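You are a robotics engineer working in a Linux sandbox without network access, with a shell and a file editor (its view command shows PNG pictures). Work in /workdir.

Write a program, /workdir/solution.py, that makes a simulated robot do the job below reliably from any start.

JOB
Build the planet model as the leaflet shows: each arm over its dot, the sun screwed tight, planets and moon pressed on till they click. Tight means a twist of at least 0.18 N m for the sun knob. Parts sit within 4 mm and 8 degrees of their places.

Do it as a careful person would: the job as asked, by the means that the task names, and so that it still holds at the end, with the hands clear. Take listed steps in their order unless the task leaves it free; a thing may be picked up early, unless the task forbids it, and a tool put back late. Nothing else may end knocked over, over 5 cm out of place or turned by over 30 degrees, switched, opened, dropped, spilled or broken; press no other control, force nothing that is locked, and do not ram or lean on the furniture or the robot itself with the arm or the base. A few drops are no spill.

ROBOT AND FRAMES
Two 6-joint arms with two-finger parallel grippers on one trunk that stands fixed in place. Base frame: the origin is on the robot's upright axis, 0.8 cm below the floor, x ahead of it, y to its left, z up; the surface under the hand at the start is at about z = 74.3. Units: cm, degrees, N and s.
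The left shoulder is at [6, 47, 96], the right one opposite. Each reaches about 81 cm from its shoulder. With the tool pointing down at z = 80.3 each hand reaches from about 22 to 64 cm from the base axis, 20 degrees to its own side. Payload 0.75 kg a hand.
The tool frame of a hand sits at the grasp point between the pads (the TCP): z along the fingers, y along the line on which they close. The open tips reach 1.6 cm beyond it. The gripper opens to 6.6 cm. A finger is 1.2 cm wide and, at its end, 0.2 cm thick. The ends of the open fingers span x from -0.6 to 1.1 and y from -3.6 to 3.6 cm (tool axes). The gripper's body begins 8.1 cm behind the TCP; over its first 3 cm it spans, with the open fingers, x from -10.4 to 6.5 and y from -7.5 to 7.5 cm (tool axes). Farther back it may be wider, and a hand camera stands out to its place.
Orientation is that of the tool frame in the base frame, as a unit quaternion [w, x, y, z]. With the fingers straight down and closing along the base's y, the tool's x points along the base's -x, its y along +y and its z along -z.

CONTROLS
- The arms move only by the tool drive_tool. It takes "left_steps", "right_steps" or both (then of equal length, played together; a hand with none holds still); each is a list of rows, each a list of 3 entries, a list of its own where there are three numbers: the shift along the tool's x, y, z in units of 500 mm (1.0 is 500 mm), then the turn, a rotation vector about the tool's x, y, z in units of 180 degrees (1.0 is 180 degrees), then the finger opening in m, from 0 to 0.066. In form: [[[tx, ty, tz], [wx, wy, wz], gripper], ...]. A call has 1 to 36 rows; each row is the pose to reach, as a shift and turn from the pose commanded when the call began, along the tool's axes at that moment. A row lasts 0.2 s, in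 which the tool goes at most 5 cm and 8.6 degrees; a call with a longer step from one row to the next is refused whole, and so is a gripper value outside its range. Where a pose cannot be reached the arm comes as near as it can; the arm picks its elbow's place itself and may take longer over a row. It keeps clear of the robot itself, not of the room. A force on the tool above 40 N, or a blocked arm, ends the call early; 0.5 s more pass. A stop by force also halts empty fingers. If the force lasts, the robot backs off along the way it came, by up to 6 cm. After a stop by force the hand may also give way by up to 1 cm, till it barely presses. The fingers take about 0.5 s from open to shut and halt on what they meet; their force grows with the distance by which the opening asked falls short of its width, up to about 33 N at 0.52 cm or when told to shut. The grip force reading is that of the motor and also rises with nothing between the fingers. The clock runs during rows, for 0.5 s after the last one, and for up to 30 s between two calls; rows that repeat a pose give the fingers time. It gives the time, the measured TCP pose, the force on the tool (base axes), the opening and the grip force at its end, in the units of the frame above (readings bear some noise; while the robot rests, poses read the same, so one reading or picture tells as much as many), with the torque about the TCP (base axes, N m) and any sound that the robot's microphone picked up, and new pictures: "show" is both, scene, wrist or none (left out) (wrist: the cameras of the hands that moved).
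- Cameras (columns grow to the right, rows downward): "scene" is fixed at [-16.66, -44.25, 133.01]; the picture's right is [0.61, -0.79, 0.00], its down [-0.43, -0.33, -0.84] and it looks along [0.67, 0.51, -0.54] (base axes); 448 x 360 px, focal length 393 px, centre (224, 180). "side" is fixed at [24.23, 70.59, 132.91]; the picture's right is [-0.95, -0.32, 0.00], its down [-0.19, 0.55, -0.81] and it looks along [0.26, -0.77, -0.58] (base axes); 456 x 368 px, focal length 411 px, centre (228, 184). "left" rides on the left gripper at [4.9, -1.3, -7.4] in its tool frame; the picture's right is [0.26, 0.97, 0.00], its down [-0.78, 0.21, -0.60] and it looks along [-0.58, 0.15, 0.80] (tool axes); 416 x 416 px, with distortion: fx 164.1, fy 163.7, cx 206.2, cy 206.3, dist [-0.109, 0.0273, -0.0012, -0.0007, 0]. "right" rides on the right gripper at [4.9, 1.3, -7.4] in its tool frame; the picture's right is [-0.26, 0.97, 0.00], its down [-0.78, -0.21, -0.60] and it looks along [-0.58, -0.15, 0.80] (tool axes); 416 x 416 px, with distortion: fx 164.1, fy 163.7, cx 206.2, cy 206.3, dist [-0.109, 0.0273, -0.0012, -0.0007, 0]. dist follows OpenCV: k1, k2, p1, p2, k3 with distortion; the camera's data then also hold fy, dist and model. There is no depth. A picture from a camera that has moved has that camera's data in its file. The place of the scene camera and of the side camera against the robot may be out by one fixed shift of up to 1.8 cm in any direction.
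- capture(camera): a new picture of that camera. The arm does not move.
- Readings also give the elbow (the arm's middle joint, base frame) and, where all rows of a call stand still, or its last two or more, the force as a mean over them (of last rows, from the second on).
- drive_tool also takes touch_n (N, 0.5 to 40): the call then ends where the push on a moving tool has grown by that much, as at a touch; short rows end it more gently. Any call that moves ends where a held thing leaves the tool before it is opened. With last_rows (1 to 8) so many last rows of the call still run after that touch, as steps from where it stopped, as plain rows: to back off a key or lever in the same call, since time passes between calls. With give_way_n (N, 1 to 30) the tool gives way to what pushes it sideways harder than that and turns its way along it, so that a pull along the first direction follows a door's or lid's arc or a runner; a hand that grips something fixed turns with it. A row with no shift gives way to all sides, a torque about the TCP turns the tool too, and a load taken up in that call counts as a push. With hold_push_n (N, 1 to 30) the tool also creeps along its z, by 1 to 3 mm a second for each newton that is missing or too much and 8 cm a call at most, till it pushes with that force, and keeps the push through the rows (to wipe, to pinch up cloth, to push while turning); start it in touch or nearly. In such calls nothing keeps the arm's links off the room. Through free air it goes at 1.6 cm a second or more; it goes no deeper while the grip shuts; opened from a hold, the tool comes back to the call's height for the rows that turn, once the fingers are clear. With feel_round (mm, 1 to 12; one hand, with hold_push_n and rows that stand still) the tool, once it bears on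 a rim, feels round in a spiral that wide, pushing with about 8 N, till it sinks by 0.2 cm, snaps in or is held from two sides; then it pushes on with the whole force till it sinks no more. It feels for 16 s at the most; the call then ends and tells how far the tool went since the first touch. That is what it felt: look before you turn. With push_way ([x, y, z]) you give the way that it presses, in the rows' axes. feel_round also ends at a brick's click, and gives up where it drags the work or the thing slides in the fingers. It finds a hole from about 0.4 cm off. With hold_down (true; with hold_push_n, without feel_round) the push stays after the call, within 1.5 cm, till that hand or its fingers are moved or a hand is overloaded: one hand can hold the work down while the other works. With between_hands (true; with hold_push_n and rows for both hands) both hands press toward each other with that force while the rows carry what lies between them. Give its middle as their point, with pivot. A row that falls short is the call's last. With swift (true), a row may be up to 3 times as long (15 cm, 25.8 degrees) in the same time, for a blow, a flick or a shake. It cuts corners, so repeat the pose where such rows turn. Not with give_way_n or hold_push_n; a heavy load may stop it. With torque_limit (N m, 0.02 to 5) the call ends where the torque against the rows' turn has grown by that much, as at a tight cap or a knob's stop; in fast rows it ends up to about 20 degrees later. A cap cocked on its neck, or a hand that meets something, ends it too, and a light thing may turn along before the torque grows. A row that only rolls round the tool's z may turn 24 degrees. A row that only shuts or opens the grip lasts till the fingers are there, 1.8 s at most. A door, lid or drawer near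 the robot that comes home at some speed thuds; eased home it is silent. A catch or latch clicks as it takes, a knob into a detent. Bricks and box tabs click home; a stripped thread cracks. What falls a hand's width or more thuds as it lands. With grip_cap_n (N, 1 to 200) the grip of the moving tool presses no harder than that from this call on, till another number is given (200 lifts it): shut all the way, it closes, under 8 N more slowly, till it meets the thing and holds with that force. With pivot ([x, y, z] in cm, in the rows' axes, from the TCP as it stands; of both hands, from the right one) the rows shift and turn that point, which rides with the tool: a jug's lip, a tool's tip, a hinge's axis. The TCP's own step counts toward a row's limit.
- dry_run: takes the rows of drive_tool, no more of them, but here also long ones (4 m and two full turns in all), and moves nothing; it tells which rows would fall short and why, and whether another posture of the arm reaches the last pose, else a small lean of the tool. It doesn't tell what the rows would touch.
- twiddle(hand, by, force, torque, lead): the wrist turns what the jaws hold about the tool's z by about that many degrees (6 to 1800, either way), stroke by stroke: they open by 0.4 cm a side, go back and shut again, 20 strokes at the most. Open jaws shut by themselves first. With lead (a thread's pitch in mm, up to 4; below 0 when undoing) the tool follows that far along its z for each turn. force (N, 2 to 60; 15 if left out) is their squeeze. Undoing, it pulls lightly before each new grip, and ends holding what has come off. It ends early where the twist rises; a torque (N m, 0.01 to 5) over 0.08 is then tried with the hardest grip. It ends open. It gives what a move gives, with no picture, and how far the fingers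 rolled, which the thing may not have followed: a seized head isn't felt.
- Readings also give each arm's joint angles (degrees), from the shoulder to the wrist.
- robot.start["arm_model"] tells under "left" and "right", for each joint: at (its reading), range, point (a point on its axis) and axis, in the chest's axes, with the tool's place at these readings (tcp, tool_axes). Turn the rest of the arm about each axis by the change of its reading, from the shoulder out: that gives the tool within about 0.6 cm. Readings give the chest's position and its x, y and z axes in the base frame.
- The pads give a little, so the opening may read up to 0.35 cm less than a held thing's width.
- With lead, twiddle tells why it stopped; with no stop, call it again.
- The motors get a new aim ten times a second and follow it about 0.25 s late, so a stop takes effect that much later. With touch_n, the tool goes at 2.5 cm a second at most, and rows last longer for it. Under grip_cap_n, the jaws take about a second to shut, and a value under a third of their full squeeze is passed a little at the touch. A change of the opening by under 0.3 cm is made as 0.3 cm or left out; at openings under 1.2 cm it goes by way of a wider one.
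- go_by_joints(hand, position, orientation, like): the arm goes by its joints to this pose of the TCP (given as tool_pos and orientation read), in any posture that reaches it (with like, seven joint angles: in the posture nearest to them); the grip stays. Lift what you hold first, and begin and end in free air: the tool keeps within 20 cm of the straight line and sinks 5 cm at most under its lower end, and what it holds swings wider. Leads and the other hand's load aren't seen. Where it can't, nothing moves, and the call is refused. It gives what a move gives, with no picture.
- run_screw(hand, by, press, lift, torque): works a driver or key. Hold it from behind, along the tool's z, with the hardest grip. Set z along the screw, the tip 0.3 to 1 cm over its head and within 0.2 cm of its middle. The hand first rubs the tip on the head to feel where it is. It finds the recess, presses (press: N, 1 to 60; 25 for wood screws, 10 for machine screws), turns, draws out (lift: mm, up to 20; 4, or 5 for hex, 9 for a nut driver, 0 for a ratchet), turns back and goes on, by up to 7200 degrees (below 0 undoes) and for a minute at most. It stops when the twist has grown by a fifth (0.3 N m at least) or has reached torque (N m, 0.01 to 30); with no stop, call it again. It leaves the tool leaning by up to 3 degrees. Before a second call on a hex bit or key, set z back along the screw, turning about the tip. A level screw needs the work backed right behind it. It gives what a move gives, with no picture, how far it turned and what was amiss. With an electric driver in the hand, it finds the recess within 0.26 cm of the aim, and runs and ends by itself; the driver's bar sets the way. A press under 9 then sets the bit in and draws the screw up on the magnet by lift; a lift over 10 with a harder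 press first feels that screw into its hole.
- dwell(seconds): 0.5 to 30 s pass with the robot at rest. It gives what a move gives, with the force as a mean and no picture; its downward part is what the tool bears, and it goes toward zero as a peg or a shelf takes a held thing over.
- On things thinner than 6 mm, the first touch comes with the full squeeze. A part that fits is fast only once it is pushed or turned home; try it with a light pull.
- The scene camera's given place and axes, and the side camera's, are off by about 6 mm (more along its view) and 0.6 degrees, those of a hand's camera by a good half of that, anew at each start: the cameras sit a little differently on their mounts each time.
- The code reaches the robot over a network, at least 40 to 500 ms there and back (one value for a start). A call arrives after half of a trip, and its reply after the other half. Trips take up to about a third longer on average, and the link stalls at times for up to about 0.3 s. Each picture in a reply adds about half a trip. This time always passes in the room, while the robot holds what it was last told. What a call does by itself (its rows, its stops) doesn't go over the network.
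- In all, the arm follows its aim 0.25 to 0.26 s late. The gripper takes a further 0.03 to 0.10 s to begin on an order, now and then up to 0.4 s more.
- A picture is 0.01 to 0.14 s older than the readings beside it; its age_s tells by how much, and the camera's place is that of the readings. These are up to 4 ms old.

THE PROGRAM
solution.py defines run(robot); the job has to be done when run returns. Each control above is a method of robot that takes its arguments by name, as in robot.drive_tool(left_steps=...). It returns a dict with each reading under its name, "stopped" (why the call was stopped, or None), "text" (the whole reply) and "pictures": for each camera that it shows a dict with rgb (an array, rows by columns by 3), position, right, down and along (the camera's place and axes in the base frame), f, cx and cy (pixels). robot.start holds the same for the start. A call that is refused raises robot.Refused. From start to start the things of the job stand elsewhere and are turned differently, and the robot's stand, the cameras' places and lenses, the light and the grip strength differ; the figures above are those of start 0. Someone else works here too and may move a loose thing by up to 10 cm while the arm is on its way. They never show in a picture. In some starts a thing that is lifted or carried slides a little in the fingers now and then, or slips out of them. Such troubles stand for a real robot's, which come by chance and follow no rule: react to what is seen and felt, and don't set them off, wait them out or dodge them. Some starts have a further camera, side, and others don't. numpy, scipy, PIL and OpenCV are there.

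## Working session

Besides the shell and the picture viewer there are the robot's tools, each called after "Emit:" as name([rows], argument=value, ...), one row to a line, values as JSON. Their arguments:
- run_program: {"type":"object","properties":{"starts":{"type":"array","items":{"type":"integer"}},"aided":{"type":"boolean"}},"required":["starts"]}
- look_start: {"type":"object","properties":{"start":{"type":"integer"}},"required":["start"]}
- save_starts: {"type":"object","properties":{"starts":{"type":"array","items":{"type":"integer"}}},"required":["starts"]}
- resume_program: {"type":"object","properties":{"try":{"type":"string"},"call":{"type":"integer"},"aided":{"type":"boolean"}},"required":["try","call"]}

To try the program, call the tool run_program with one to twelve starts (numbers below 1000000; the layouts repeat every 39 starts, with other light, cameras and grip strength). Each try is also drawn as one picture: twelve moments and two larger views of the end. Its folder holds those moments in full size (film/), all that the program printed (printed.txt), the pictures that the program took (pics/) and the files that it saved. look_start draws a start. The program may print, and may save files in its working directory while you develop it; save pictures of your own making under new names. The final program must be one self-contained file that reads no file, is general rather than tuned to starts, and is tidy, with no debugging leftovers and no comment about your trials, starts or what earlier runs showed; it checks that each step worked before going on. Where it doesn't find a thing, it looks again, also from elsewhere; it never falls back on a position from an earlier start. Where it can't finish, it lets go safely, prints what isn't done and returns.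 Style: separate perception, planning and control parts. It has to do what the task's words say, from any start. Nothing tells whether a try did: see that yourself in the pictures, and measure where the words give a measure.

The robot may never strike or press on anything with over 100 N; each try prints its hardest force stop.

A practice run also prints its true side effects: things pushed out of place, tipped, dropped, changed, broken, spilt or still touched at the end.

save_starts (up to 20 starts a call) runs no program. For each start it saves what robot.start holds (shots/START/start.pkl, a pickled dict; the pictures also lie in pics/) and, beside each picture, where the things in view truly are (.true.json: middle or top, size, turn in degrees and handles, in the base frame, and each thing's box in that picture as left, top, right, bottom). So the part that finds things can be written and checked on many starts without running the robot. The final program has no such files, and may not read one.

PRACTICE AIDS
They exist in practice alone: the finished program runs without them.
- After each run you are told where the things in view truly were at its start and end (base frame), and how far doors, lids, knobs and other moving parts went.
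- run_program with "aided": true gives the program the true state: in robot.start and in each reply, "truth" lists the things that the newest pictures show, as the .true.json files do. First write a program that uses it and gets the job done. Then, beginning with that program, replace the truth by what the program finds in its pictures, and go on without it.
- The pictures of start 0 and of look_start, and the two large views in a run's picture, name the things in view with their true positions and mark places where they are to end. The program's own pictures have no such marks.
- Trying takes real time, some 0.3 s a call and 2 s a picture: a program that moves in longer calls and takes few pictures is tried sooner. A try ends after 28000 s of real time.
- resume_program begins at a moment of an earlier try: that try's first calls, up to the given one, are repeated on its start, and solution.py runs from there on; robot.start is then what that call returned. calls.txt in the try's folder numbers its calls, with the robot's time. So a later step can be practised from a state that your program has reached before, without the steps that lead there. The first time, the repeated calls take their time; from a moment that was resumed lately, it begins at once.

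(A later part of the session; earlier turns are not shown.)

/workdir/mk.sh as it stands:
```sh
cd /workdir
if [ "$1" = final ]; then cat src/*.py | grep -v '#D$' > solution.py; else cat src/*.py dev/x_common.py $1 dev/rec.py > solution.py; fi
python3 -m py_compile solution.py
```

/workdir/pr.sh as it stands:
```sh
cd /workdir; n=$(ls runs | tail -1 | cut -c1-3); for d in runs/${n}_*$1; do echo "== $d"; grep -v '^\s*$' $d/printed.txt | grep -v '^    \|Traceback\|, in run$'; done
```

```bash
cd /workdir && ls && wc -l src/*.py && sh pr.sh | grep "push\|lag\|Setback\|UNDONE" | tail -40
```

```text
__pycache__
bak
dev
dg.sh
mk.sh
pics
pr.sh
rs.sh
runs
shots
solution.py
src
start0
tmp
tools.py
    26 src/a_head.py
   148 src/b_geom.py
   199 src/c_kit.py
   341 src/d_view.py
   344 src/e_find.py
   482 src/f_plan.py
   189 src/g_hand.py
   141 src/h_watch.py
   335 src/i_build.py
  2205 total
  push 3 [ 0.05 -0.03  0.19 -0.28  0.15 -0.23] [-2.8 -2.6  3.2] 0.21
  push 13 [ 0.03 -0.05  0.02 -0.54  0.37 -0.13] [-0.6 -2.  14.8] 0.21
  push 3 [-0.09  0.    0.1   0.38  0.36 -0.14] [-7.5  6.3  3.3] 0.21
  push 13 [-0.12  0.03 -0.05  0.55  0.62 -0.17] [ 6.9 -6.5 16.2] 0.21
  !! lag [-0.   -0.08 -1.67] 13
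  push 3 [ 0.09  0.02  0.16  0.07 -0.08 -0.04] [-3.6  2.4  4.4] 0.18
  push 13 [ 0.03  0.07  0.16  0.   -0.28 -0.16] [ 8.4 -5.6 17.2] 0.18
  push 3 [ 0.09  0.04  0.16  0.11 -0.43 -0.24] [-5.4  3.2  4.9] 0.18
  push 17 [ 0.07  0.03  0.07  0.09 -0.44 -0.4 ] [-2.4  0.8 19.3] 0.18
  push 3 [ 0.03 -0.03  0.25 -0.46 -0.07  0.24] [-6.8 -5.3  2. ] 0.23
  push 13 [ 0.05 -0.08  0.01 -0.66  0.09  0.12] [-5.2 -4.  13.7] 0.23
  push 3 [-0.04  0.02  0.29  0.21  0.68  0.51] [-1.6  1.3  4.4] 0.29
  push 13 [-0.01  0.06  0.13  0.41  0.77  0.49] [-0.1 -0.3 16.2] 0.29
UNDONE []
```

```bash
cd /workdir && cat src/a_head.py src/g_hand.py
```

```text
"""Build the planet model: six arms on the hexagonal post, the collar, the sun and the balls.

The joint readings are only roughly true, so every hand picture is located against the
grid of the cutting mat and the rings of the dial, and these fixes calibrate the arms as
the work goes on. Poses are 4 x 4 matrices in the mat's frame (z = 0 on its top); units
are cm, degrees and N.

The file has five parts: the kit, geometry, perception, planning and control.
"""
from collections import namedtuple
from functools import lru_cache, partial
from itertools import cycle, product

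import cv2
import numpy as np
from scipy import ndimage
from scipy.spatial.distance import cdist
from scipy.spatial.transform import Rotation


class Setback(Exception):
    """A step did not work; it may be tried again."""


class Blocked(Setback):
    """There is no plan for a part as things stand."""

# ======================================================================================
# Control: one hand
# ======================================================================================

class Hand:
    """Drives one arm in joint space, making up for the sag and the friction of its joints."""

    FRICTION = np.array([0.2, 0.15, 0.2, 0.15, 0.12, 0.25])
    LOAD_FRICTION = np.array([0, 0.07, 0.05, 0, 0, 0])
    LEAST_STEP = np.array([0.035, 0.06, 0.08, 0.12, 0.1, 0.3])
    SAG = np.array([0, -0.16, -0.16, 0, 0, 0])
    COMPLIANCE = np.array([0.28, 0.28, 0.28, 1.0, 1.0, 2.0])

    def __init__(self, robot, side, stand):
        self.robot, self.side = robot, side
        self.sign, self.clicked = 1 if side == "left" else -1, False
        self.linkage = Linkage(robot.start["arm_model"][side], np.round(robot.start["chest position"], 1))
        self.calibration = Calibration(self.linkage, stand)
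        self.read(robot.start)
        self.command, self.opening = self.joints, self.width
        self.mount = inverse(self.linkage.forward(self.joints)) @ View(robot.start["pictures"][side]).pose
        self.slack = np.array([-self.FRICTION, self.FRICTION])
        self.home = self.linkage.solve(pose([34, self.sign * 42, 106], aim(180, 0)))
        self.in_step, self.load, self.hold = False, None, None

    def read(self, reply):
        def reading(name):
            return reply[f"{self.side}_{name}"]

        self.reply, self.width, self.force = reply, reading("width"), np.array(reading("wrist_force"))
        self.clicked |= any(sound in str(reply.get("heard")) for sound in ("snap", "click"))
        if reply.get("heard") or reply.get("stopped"): D('  !!', reply.get("heard"), reply.get("stopped")) #D
        rounded = np.delete(reading("joint angles"), 2) * self.linkage.signs
        pivots, axes, tool = self.linkage.chain(rounded)
        slopes = np.radians(np.cross(axes, tool[:3, 3] - pivots))
        miss = reading("tool_pos") - tool[:3, 3]
        self.joints = rounded + slopes @ np.linalg.solve(slopes.T @ slopes + 0.06 * np.eye(3), miss)

    @property
    def tool(self):
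        """The gripper's true pose on the mat."""
        return self.calibration.tool(self.joints)

    @property
    def sight(self):
        """The direction in which the camera sees the load."""
        return unit(difference(self.tool @ self.hold, self.tool @ self.mount)[:3])

    @property
    def gripping(self):
        """Whether the fingers stand as wide as the load is."""
        return self.load is not None and self.width > (0.2 if by_cup(self.hold) else 1.7 * self.load.radius - 0.25)

    def posture(self, tool):
        joints = self.calibration.joints(tool)
        if joints is None:
            raise Setback(f"a place is out of the {self.side} hand's reach")
        return joints

    def order(self, control, **arguments):
        """Make a call that moves this arm; a stop or a refusal is a setback."""
        try:
            self.read(getattr(self.robot, control)(**arguments))
        except self.robot.Refused as refusal:
            raise Setback(f"refused: {refusal}") from None
        short = any(words in self.reply["text"] for words in ("out of reach", "approached as far as"))
        if self.reply["stopped"] or short:
            self.command, self.in_step = self.joints, False
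            raise Setback(self.reply["stopped"] or f"the {self.side} arm fell short")

    def jump(self, joints):
        """Go to joints by an absolute order, after which the commanded pose is known."""
        goal = self.linkage.forward(joints)
        self.order("go_by_joints", hand=self.side, position=goal[:3, 3].tolist(),
                   orientation=np.roll(Rotation.from_matrix(goal[:3, :3]).as_quat(), 1).tolist(),
                   like=np.insert(joints * self.linkage.signs, 2, 0).tolist())
        self.command, self.in_step = joints, True

    def send(self, commands, **options):
        """Play joint commands, one a row."""
        commands = self.eased(commands)
        for first in range(0, len(commands), 36):
            batch = commands[first:first + 36]
            origin = inverse(self.linkage.forward(self.command))
            steps = [origin @ self.linkage.forward(command) for command in batch]
            rows = [[(step[:3, 3] / 50).tolist(), (turn_vector(step[:3, :3]) / 180).tolist(),
                     min(float(self.opening) / 100, 0.066)] for step in steps]
            self.order("drive_tool", **{f"{self.side}_steps": rows}, **options)
            self.command = batch[-1]

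    def idle_command(self, joints):
        """The command at which the joints rest here without straining against friction."""
        return joints + self.SAG * self.linkage.weight(joints) + self.slack.mean(0)

    def follow(self, path, pace=4.0, learn=0.25, push=(0, 0, 0), **options):
        """Run through a path of joint values, at most pace cm a row, exerting the force push.

        In free air, learn is the share of the final miss that is put down to friction.
        """
        points = [self.joints]
        for goal in path:
            start = points[-1]
            marks = [self.linkage.forward(joints) for joints in np.linspace(start, goal, 7)]
            steps = np.array([difference(b, a) for a, b in zip(marks, marks[1:])])
            rows = max(6 * length(steps[:, :3]).max() / pace, 0.82 * length(steps[:, 3:]).max(),
                       np.abs(goal - start).max() / 10)
            points += list(np.linspace(start, goal, int(rows) + 2)[1:])
        points = [joints + self.COMPLIANCE * self.linkage.torques(joints, push) for joints in points]
        rest, commands = self.joints, []
        for joints in points[1:]:
            ways = np.sign(joints - rest) * (np.abs(joints - rest) > self.LEAST_STEP)
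            rest = np.where(ways, joints, rest)
            friction = (self.slack[1] - self.slack[0]) / 2 + self.LOAD_FRICTION * np.abs(self.linkage.weight(rest))
            commands.append(self.idle_command(rest) + ways * np.maximum(friction, 0.01))
        self.send(commands, **options)
        if learn and length(difference(self.calibration.tool(rest), self.tool)[:3]) > 0.9: D('  !! lag', difference(self.calibration.tool(rest), self.tool)[:3], len(commands)) #D
        if learn and length(difference(self.calibration.tool(rest), self.tool)[:3]) > 2.2:
            raise Setback(f"something holds the {self.side} hand back")
        self.slack = np.clip(self.slack + learn * np.clip(rest - self.joints, -0.7, 0.7) * [ways < 0, ways > 0], -2, 2)

    def glide(self, tool, pace=1.0, **manner):
        """Take the gripper to a pose on a straight line."""
        start = self.tool
        step = difference(tool, start)
        shares = np.linspace(0, 1, int(max(length(step[:3]) / pace, length(step[3:]) / 4)) + 2)[1:]
        path = [self.posture(nudged(start, share * step)) for share in shares]
        if np.abs(np.diff([self.joints] + path, axis=0)).max() > 60:
            raise Setback(f"the {self.side} hand cannot go straight there")
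        self.follow(path, 1.2 * pace, **manner)

    def settle(self, tool, tolerance=0.07, tries=6):
        """Glide to a pose through free air, and correct what friction leaves over."""
        for _ in range(tries):
            miss = difference(tool, self.tool)
            if length(miss * [1, 1, 0.3, 0.03, 0.03, 0.03]) < tolerance:
                break
            self.glide(tool)

    def dipped(self, joints, depth):
        """The joints after the shoulder alone has lowered the gripper, which it does very straight."""
        return joints + [0, np.degrees(depth / self.linkage.torques(joints, -100 * Z)[1]), 0, 0, 0, 0]

    def dip(self, depth):
        self.follow([self.dipped(self.joints, depth)], learn=0)

    def pressing(self, joints, force):
        """The command that presses straight down from these joints: the shoulder drives,
        while the other joints are braced and stay stuck."""
        return self.idle_command(self.dipped(joints, 0.6)) + self.COMPLIANCE * self.linkage.torques(joints, -force * Z)

    def bear_down(self, force):
        self.send([self.pressing(self.joints, share * force) for share in (0.25, 0.5, 0.75, 1)])

    def let_up(self):
        """End a push, and tell whether the gripper has stayed down."""
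        joints, level = self.joints, self.tool[2, 3]
        for force in (0, 0.7, 1.4, 2.1):
            self.send([self.pressing(joints, force)] * 2)
            D('  let up', force, difference(self.tool, self.calibration.tool(joints))[:3]) #D
            if self.tool[2, 3] < level + 0.18:
                return True
        return False

    def eased(self, commands):
        """The commands, with rows put in where a step would be too long for one row."""
        result = [self.command]
        for command in commands:
            step = difference(self.linkage.forward(command), self.linkage.forward(result[-1]))
            rows = int(max(length(step[:3]) / 4.5, length(step[3:]) / 7.5)) + 1
            result += list(np.linspace(result[-1], command, rows + 1)[1:])
        return result[1:]

    def move_fingers(self, opening):
        self.opening = opening
        self.send([self.command] * 2)

    def set_opening(self, opening):
        """Let the joints rest, then move the fingers."""
        self.send([self.idle_command(self.joints)])
        self.move_fingers(opening)

    def remount(self, mount):
        self.calibration.reseat(self.mount, mount)
        self.mount = mount

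    def picture(self):
        return View(self.robot.capture(camera=self.side)["pictures"][self.side])
```

```bash
cd /workdir && cat src/i_build.py
```

```text
# ======================================================================================
# Control: building
# ======================================================================================

class Builder(Surveyor):
    """Carries out the leaflet's steps, one part after the other."""

    @staticmethod
    def follow_part(part, views, spread):
        """Bring a part's pose up to date from new pictures."""
        frame = track(part, part.pose, views, spread)
        if frame is None:
            part.lose()
            raise Setback(f"the {part} is not where it was")
        D('  fit', views[-1].index, views[-1].located, difference(frame, part.pose)) #D
        part.pose = frame

    def pick(self, part, move):
        """Go down to a part, watching it all the way, grip it and lift it."""
        hand, views, rise = move.hand, [], self.planner.rise(part, move.source)
        part.pose = move.source
        self.reach(hand, shifted(part.pose @ move.grasp, Z * rise), part.opening)
        for height in (rise, 3.5, 1.2):
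            hand.settle(shifted(part.pose @ move.grasp, Z * height), 0.2)
            views.append(self.look(hand))
            self.follow_part(part, views, spread_of(0.3, 0.03, 1.0 if part.kind == "arm" else 0.01, 3))
        hand.settle(part.pose @ move.grasp, 0.06)
        D('  at', difference(hand.tool, part.pose @ move.grasp), hand.force) #D
        hand.set_opening(0)
        D('  closed', hand.width, difference(hand.tool, part.pose @ move.grasp)) #D
        hand.load, hand.hold, hand.clicked = part, squared(part, inverse(hand.tool) @ part.pose), False
        hand.glide(shifted(hand.tool, Z * rise))
        self.check_hold(hand)

    def check_hold(self, hand):
        """See how the part lies in the fingers now, for it may have slid."""
        part, view = hand.load, self.look(hand)
        if not hand.gripping:
            raise Setback(f"the {part} is not in the fingers")
        tool = view.pose @ inverse(hand.mount)
        part.pose = track_load(part, tool @ hand.hold, view)
        D('  hold', view.index, view.located, difference(part.pose, tool @ hand.hold), hand.width, TR(part)) #D
        hand.hold = inverse(tool) @ part.pose

    def release(self, hand, rise):
        """Open the fingers and take the hand straight up."""
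        part = hand.load
        part.pose = hand.tool @ hand.hold
        hand.move_fingers(part.opening)
        D('  opened', difference(hand.tool @ hand.hold, part.pose)[:3]) #D
        hand.load = None
        hand.glide(shifted(hand.tool, Z * rise))

    def set_down(self, part, move):
        """Put the held part down, so that it can be taken in another way."""
        hand = move.hand
        self.reach(hand, shifted(move.target, 6 * Z) @ inverse(hand.hold))
        for height in (5, 0.6):
            hand.settle(shifted(move.target, Z * height) @ inverse(hand.hold), 0.2)
            self.check_hold(hand)
        hand.glide(shifted(move.target, -0.25 * Z) @ inverse(hand.hold), 0.3, learn=0)
        hand.let_up()
        self.release(hand, 6)
        part.pose[2, 3] = move.target[2, 3]
        self.look(hand) #D
        D('  put', TR(part)) #D

    def slide_down(self, hand, tool_at, bottom):
        """Lower the held part over the post. Where it catches, it is eased up, shifted a
        little and pushed a little harder."""
        height, catches, caught = POST_TOP + 0.3, [], False
        while height > bottom:
            aside = 1.6 * np.r_[next_probe(catches, hand.sight), 0]
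            if height > POST_SHOULDER or caught:
                self.check_hold(hand)
                hand.settle(shifted(tool_at(height), aside), tries=6 if height > POST_TOP else 2)
            height = max(height - 1.4, bottom)
            hand.glide(shifted(tool_at(height), aside), 0.4, learn=0, push=-1.8 * len(catches) * caught * Z)
            D('  down %.1f' % (height - bottom), len(catches), difference(hand.tool @ hand.hold, tool_at(height) @ hand.hold), hand.force) #D
            lag = hand.tool[2, 3] - tool_at(height)[2, 3]
            if caught := lag > 0.7:
                height, catches = height + lag + 0.5, catches + [aside[:2] / 1.6]
            if len(catches) > 8:
                raise Setback(f"the {hand.load} does not go down the post")

    def thread(self, part, move):
        """Leave the held arm or collar on the post."""
        hand, bottom = move.hand, move.target[2, 3] - part.foot
        dial = self.scene.dial #D

        def tool_at(height):
            return shifted(self.scene.seat(part, move.target), Z * (height - bottom)) @ inverse(hand.hold)

        self.reach(hand, tool_at(POST_TOP + 2))
        self.check_hold(hand)
        hand.settle(tool_at(POST_TOP + 0.4))
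        self.slide_down(hand, tool_at, bottom)
        hand.glide(tool_at(bottom), 0.4, learn=0, push=-7 * Z)
        D('  home', difference(hand.tool @ hand.hold, self.scene.seat(part, move.target)), hand.force) #D
        if length(difference(hand.tool, tool_at(bottom))[:2]) > 0.7:
            raise Setback(f"the {part} is beside the post")
        hand.let_up()
        self.release(hand, POST_TOP + 2 - bottom)
        part.pose, part.fitted = self.scene.seat(part, move.target), True
        self.follow_part(part, [self.look(hand)], spread_of(0.1, 0.1, 1, 2))
        self.check_seat(part)
        D('  end', TR(part), TR(dial), dial.pose[:2, 3]) #D

    def check_seat(self, part):
        """Accept an arm or the collar that is seen on the post if it is well down and over its dot."""
        seat = self.scene.seat(part)
        miss = difference(part.pose, seat)
        aligned = part.kind == "collar" or abs(miss[5]) < 8
        part.fitted = part.fast = aligned and length(miss[:2]) < 0.4 and miss[2] < 0.6
        if part.fast:
            part.pose = seat

    def engage(self, hand, rest):
        """Feel for the pin with light touches, till the held part sinks over it to the pose rest()."""
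        def tool_at(offset):
            return shifted(rest(), offset) @ inverse(hand.hold)

        def miss():
            return difference(hand.tool @ hand.hold, rest())[:3]

        hand.settle(tool_at(1.1 * Z), 0.15)
        touches = []
        for _ in range(6):
            self.check_hold(hand)
            above = hand.dipped(hand.posture(tool_at(np.r_[next_probe(touches, hand.sight), 0.55])), -0.35)
            hand.settle(hand.calibration.tool(above), 0.07, 8)
            _a = miss() #D
            hand.dip(miss()[2])
            _b = miss() #D
            hand.bear_down(3)
            touches.append(miss()[:2])
            _c = miss() #D
            if -0.4 < miss()[2] < 0.35:
                hand.glide(tool_at(np.r_[touches[-1] / 2, -0.05]), learn=0, push=-4 * Z)
            D('  peck', len(touches), _a, _b, _c, miss()) #D
            sunk = hand.clicked or (length(miss()[:2]) < 0.33 and -0.35 < miss()[2] < 0.24)
            if sunk and (hand.let_up() or hand.clicked):
                return
            hand.dip(miss()[2] - 1.1)
        raise Setback(f"the {hand.load} does not go over its pin")

    def start_screw(self, knob, move):
        """Set the held knob on the tip of the post."""
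        hand, seat = move.hand, partial(self.scene.seat, knob, move.target)
        self.reach(hand, shifted(seat(), 3.5 * Z) @ inverse(hand.hold))
        self.engage(hand, lambda: shifted(seat(), Z * THREAD_LENGTH))
        self.release(hand, 4)
        knob.fitted = True

    def tighten(self, knob):
        """Turn the knob clockwise, stroke by stroke, until the twist stops the hand.

        It counts as tight only when a fresh, slow stroke is stopped at once.
        """
        dial, seat = self.scene.dial, self.scene.seat(knob)[:3, 3]
        knob.depth = 0.2
        hand, grasp, angles = self.planner.sweep(knob)

        def knob_at(angle):
            return pose(np.r_[dial.pose[:2, 3], knob.pose[2, 3]], turn(Z * angle))

        def circle_round(bearings, grip, **manner):
            hand.follow([hand.posture(knob_at(angle) @ grip) for angle in bearings], **manner)

        middle = len(angles) // 2
        self.reach(hand, shifted(knob_at(angles[middle]) @ grasp, 4 * Z), knob.opening)
        self.look(hand)
        hand.settle(knob_at(angles[middle]) @ grasp, 0.2)
        circle_round(angles[middle::-1], grasp)
        for turned in range(0, 10 * 360, angles[0] - angles[-1]):
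            self.look(hand)
            hand.settle(knob_at(angles[0]) @ grasp, 0.12, 3)
            hand.set_opening(0)
            if hand.width < knob.radius:
                knob.lose()
                raise Setback(f"the {knob} is not on the post")
            grip = inverse(knob_at(angles[0])) @ hand.tool
            slow = np.linspace(angles[0], angles[4], 10)[1:]
            push = np.r_[np.clip(4 * (seat - dial.pose[:3, 3])[:2], -3, 3), -2.5]
            for bearings in [angles[1:]] if turned else [slow, angles[5:]]:
                try:
                    circle_round(bearings, grip, learn=0, push=push, torque_limit=0.22)
                except Setback as stop:
                    D('  turned', turned, bearings is slow, hand.reply[hand.side + '_torque'], TR(knob), TR(dial)) #D
                    knob.fast = bearings is slow and "torque" in str(stop)
                    hand.set_opening(knob.opening)
                    return self.recover()
            knob.pose[2, 3] = max(knob.pose[2, 3] - SCREW_PITCH * (angles[0] - angles[-1]) / 360, seat[2])
            hand.set_opening(knob.opening)
            circle_round(angles[-2::-1], grasp)
        raise Setback(f"the {knob} does not get tight")

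    def set_on_pin(self, ball, move):
        """Find the held ball's pin and leave the ball on it."""
        hand, scene, views = move.hand, self.scene, []
        seat = scene.seat(ball, move.target)
        above = shifted(seat, 4.5 * Z) @ inverse(hand.hold)
        for tool in self.planner.peeks(hand, above, seat[:3, 3] - Z * ball.foot):
            self.reach(hand, tool)
            views.append(self.look(hand))
        pin = find_pin(scene.arm_of(ball).pose, scene.pin_offset(ball), views)
        if pin is None:
            raise Setback(f"the pin for the {ball} is not to be seen")
        seat[:3, 3] = pin[:3, 3] + Z * ball.foot
        hand.glide(above)
        self.engage(hand, lambda: shifted(seat, Z * CLICK_TRAVEL))
        self.release(hand, 4)
        ball.pose, ball.fitted, ball.fast = seat, True, hand.clicked

    def press(self, ball):
        """Press straight down on the ball with the fingertips, harder each time, till it clicks."""
        hand, tool = self.planner.touch(ball)
        touch, hand.clicked = inverse(ball.pose) @ tool, False
        self.reach(hand, shifted(tool, 3 * Z), ball.opening)
        self.follow_part(ball, [self.look(hand)], spread_of(0.1, 0.03, 0.01, 0.01))
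        hand.set_opening(TIP_GAP)
        try:
            for force in (13, 17, 21, 25):
                hand.settle(shifted(ball.pose @ touch, 0.7 * Z), 0.1)
                hand.dip(difference(hand.tool, ball.pose @ touch)[2] - 0.1)
                for share in (0.2, 1):
                    hand.bear_down(share * force)
                    D('  push %.0f' % (share * force), difference(hand.tool, ball.pose @ touch), hand.force, hand.width) #D
                    if length(difference(hand.tool, ball.pose @ touch)[:3]) > 0.8 and not hand.clicked:
                        ball.lose()
                        raise Setback(f"the fingertips do not meet the {ball}")
                hand.dip(-0.8)
                if hand.clicked:
                    return hand.glide(shifted(hand.tool, 3.5 * Z))
            raise Setback(f"the {ball} does not click")
        finally:
            ball.fast = hand.clicked

    def lift_clear(self, hand):
        """Take a hand straight up, little by little; it lets go of what does not come along."""
        start = hand.tool
        for _ in range(20):
            level, load = hand.tool[2, 3], hand.load
            higher = hand.calibration.joints(shifted(start, Z * (level + 1.5 - start[2, 3])))
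            if level > POST_TOP + 6 or self.planner.strain(hand, higher) == np.inf:
                return
            hand.follow([higher], learn=0)
            stuck = hand.tool[2, 3] < level + 0.5 and hand.force[2] < -9
            if stuck and load is None:
                hand.set_opening(min(hand.width + 0.4, OPEN))
            elif stuck:
                self.release(hand, 0)
                load.lose()
        raise Setback(f"the {hand.side} hand does not come free")

    def recover(self):
        """After a setback, take note of what was dropped and bring the hands clear."""
        if not all(hand.in_step for hand in self.hands):
            for hand in self.hands:  # A stop sets the commanded poses of both arms to the measured ones.
                hand.command, hand.in_step = hand.joints, False
        for hand in self.hands:
            if hand.load is not None and not hand.gripping:
                hand.load.pose = hand.tool @ hand.hold
                hand.load.lose()
                hand.load = None
            self.lift_clear(hand)
            if not hand.in_step:
                hand.jump(hand.idle_command(hand.joints))

    def advance(self, part, troubled):
        """Take the next step that a part needs."""
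        loose = part.pose is not None and not part.fitted and all(hand.load is None for hand in self.hands)
        if loose and (troubled or part.kind != "arm" or tilt(part.pose) > LEVEL):
            self.inspect(part)
        if part.pose is None:
            self.search(part)
        if part.pose is None:
            raise Blocked(f"the {part} is nowhere to be seen")
        if part.fitted:
            return {"knob": self.tighten, "ball": self.press}.get(part.kind, self.check_seat)(part)
        move, final = self.planner.next_move(part)
        D(part, move.hand.side, 'lean %.0f yb %.0f cost %.1f' % (np.degrees(np.arcsin(move.grasp[2, 0])), bearing(move.grasp[:, 1]), move.cost), EFFORTS.index(self.planner.effort), final, move.hand.reply['clock']) #D
        if move.hand.load is None:
            self.pick(part, move)
        steps = {"arm": self.thread, "collar": self.thread, "knob": self.start_screw, "ball": self.set_on_pin}
        return (steps[part.kind] if final else self.set_down)(part, move)

    def fit(self, part):
        """Bring a part to its seat and make it fast, trying again after setbacks."""
        troubled, patience = False, 10
        for _ in range(24):
            try:
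                if troubled:
                    self.recover()
                if part.fast or patience <= 0:
                    return
                self.advance(part, troubled)
                troubled = False
            except Setback as setback:
                print(f"Setback: {setback}")
                SAVE(self, f'{part.name}{part.kind}{_}') #D
                troubled, patience = True, patience - (3 if isinstance(setback, Blocked) else 1)

    def build(self):
        """Fit the parts in their order. Only a ball can be left out without barring the rest."""
        self.survey()
        for part in self.scene.parts:
            SAVE(self, part.name + part.kind) #D
            self.fit(part)
            if not part.fast:
                if part.kind != "ball":
                    return
                self.stand_clear()

    def stand_clear(self):
        """Put down what is still held and park both hands."""
        self.recover()
        for hand in self.hands:
            if hand.load is not None:
                self.set_down(hand.load, self.planner.way_down(hand))
        for hand in self.hands:
            self.make_room(hand)


def run(robot):
    builder = Builder(robot)
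    for stage in (builder.build, builder.stand_clear):
        try:
            stage()
        except Setback as setback:
            print(f"Stopped: {setback}")
    undone = [str(part) for part in builder.scene.parts if not part.fast]
    print("Not done: " + ", ".join(undone) if undone else "The planet model is built.")
```

```bash
cd /workdir && cp -r src bak/src_i && sh mk.sh dev/x_0.py && cat dev/x_common.py dev/rec.py | head -120 && df -h /workdir | tail -1 && ls runs | tail -30
```

```text
def observe(S,h,point,shun=(),el=(0,8,16),ds=(11,14,18,23)):
    o,=[o for o in S.hands if o is not h];o.opening=6.6
    q=S.planner.viewpoint(o,point,el,ds,shun)
    if q is None: print('no viewpoint');return
    o.follow(S.planner.route(o,q));v=S.look(o);print('  obs',v.index,v.located,point-v.position);return v
def extra(h): return {k:v for k,v in h.reply.items() if not k.startswith(('left','right','chest','text','clock','pictures','truth','stopped'))}
def hover(S,p,m):
    h=m.hand;S.reach(h,shifted(m.target,Z*3.5)@inverse(h.hold))
    for z in (1.5,1.4):
        S.check_hold(h);h.settle(shifted(m.target,Z*z)@inverse(h.hold),.05)
    p.pose=h.tool@h.hold;pt=p.pose[:3,3]-Z*p.foot
    v=observe(S,h,pt)
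    if v: observe(S,h,pt,[unit(pt-v.position)])
    return m

# ---- development recorder ----
import pickle as _pk, time as _time, traceback as _tb, sys as _sys
np.set_printoptions(precision=2, suppress=True, linewidth=170)
_VIEWS=[];D=print
class _Rec:
    def __init__(s, robot): s._r = robot; s.start = robot.start; s.Refused = robot.Refused; s.log = [('start', {}, robot.start)]; s.truth={}
    def __getattr__(s, name):
        if name.startswith('__'): raise AttributeError(name)
        def f(**k):
            try: r = getattr(s._r, name)(**k)
            except s.Refused as e: s.log.append((name, k, str(e))); raise
            if r.get('truth') and name=='capture':
                T=r['truth'];T=T.get('things',T) if isinstance(T,dict) else T
                for t in T: s.truth[t['name']]=t
            s.log.append((name, k, {a:b for a,b in r.items() if a not in('pictures','truth')})); return r
        return f
_look=Surveyor.look
def _look2(s,hand):
    v=_look(s,hand);v.index=len(_VIEWS)
    _VIEWS.append(0);_f=open('views.pkl','ab');_pk.dump(dict({k:x for k,x in v.__dict__.items() if k!='tones'},rgb=v.rgb.astype(np.uint8),side=hand.side,mount=hand.mount,width=hand.width,hold=hand.hold,load=str(hand.load),call=len(REC.log)-1,
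        poses={str(t):t.pose for t in s.scene.parts+[s.scene.dial,s.scene.leaflet]},truth=dict(REC.truth),by=_sys._getframe(1).f_code.co_name,base=hand.calibration.base()),_f);_f.close()
    return v
Surveyor.look=_look2
def TR(p):
    t=REC.truth.get(str(p));return t and (t['centre'],t['yaw'],t['tilt'],t['foot_top_z'])
class _P(_pk.Pickler):
    def persistent_id(s,o):
        if o is REC: return 'REC'
        if isinstance(o,type) and globals().get(o.__name__) is o and o.__module__==__name__: return o.__name__
class _U(_pk.Unpickler):
    def persistent_load(s,k): return globals()[k]
def SAVE(o,name):
    with open(f'ck_{name}.pkl','wb') as f: _P(f).dump(o)
    print('checkpoint',name,'call',sum(not isinstance(r,str) for _,_,r in REC.log)-1)
def LOAD(path): return _U(open(path,'rb')).load()
_run = run
def run(robot):
    global REC
    REC = _Rec(robot); t = _time.time()
    try: _run(REC)
    except Exception: _tb.print_exc(file=_sys.stdout); print('CRASH')
    finally:
        _pk.dump(REC.log, open('log.pkl', 'wb')); print('real', round(_time.time() - t), 'cpu', round(_time.process_time()), 'views', len(_VIEWS)); print(' ' * 2600)
/dev/vda        252G  5.6G   76G   7% /
050_start39
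050_start41
050_start57
051_start43
051_start54
051_start55
051_start56
051_start58
051_start60
051_start61
051_start62
051_start63
051_start64
051_start66
051_start85
052_start54
053_start104
053_start68
053_start69
053_start70
053_start74
053_start75
053_start78
053_start80
053_start81
053_start86
053_start93
053_start98
054_start93
055_start93
```

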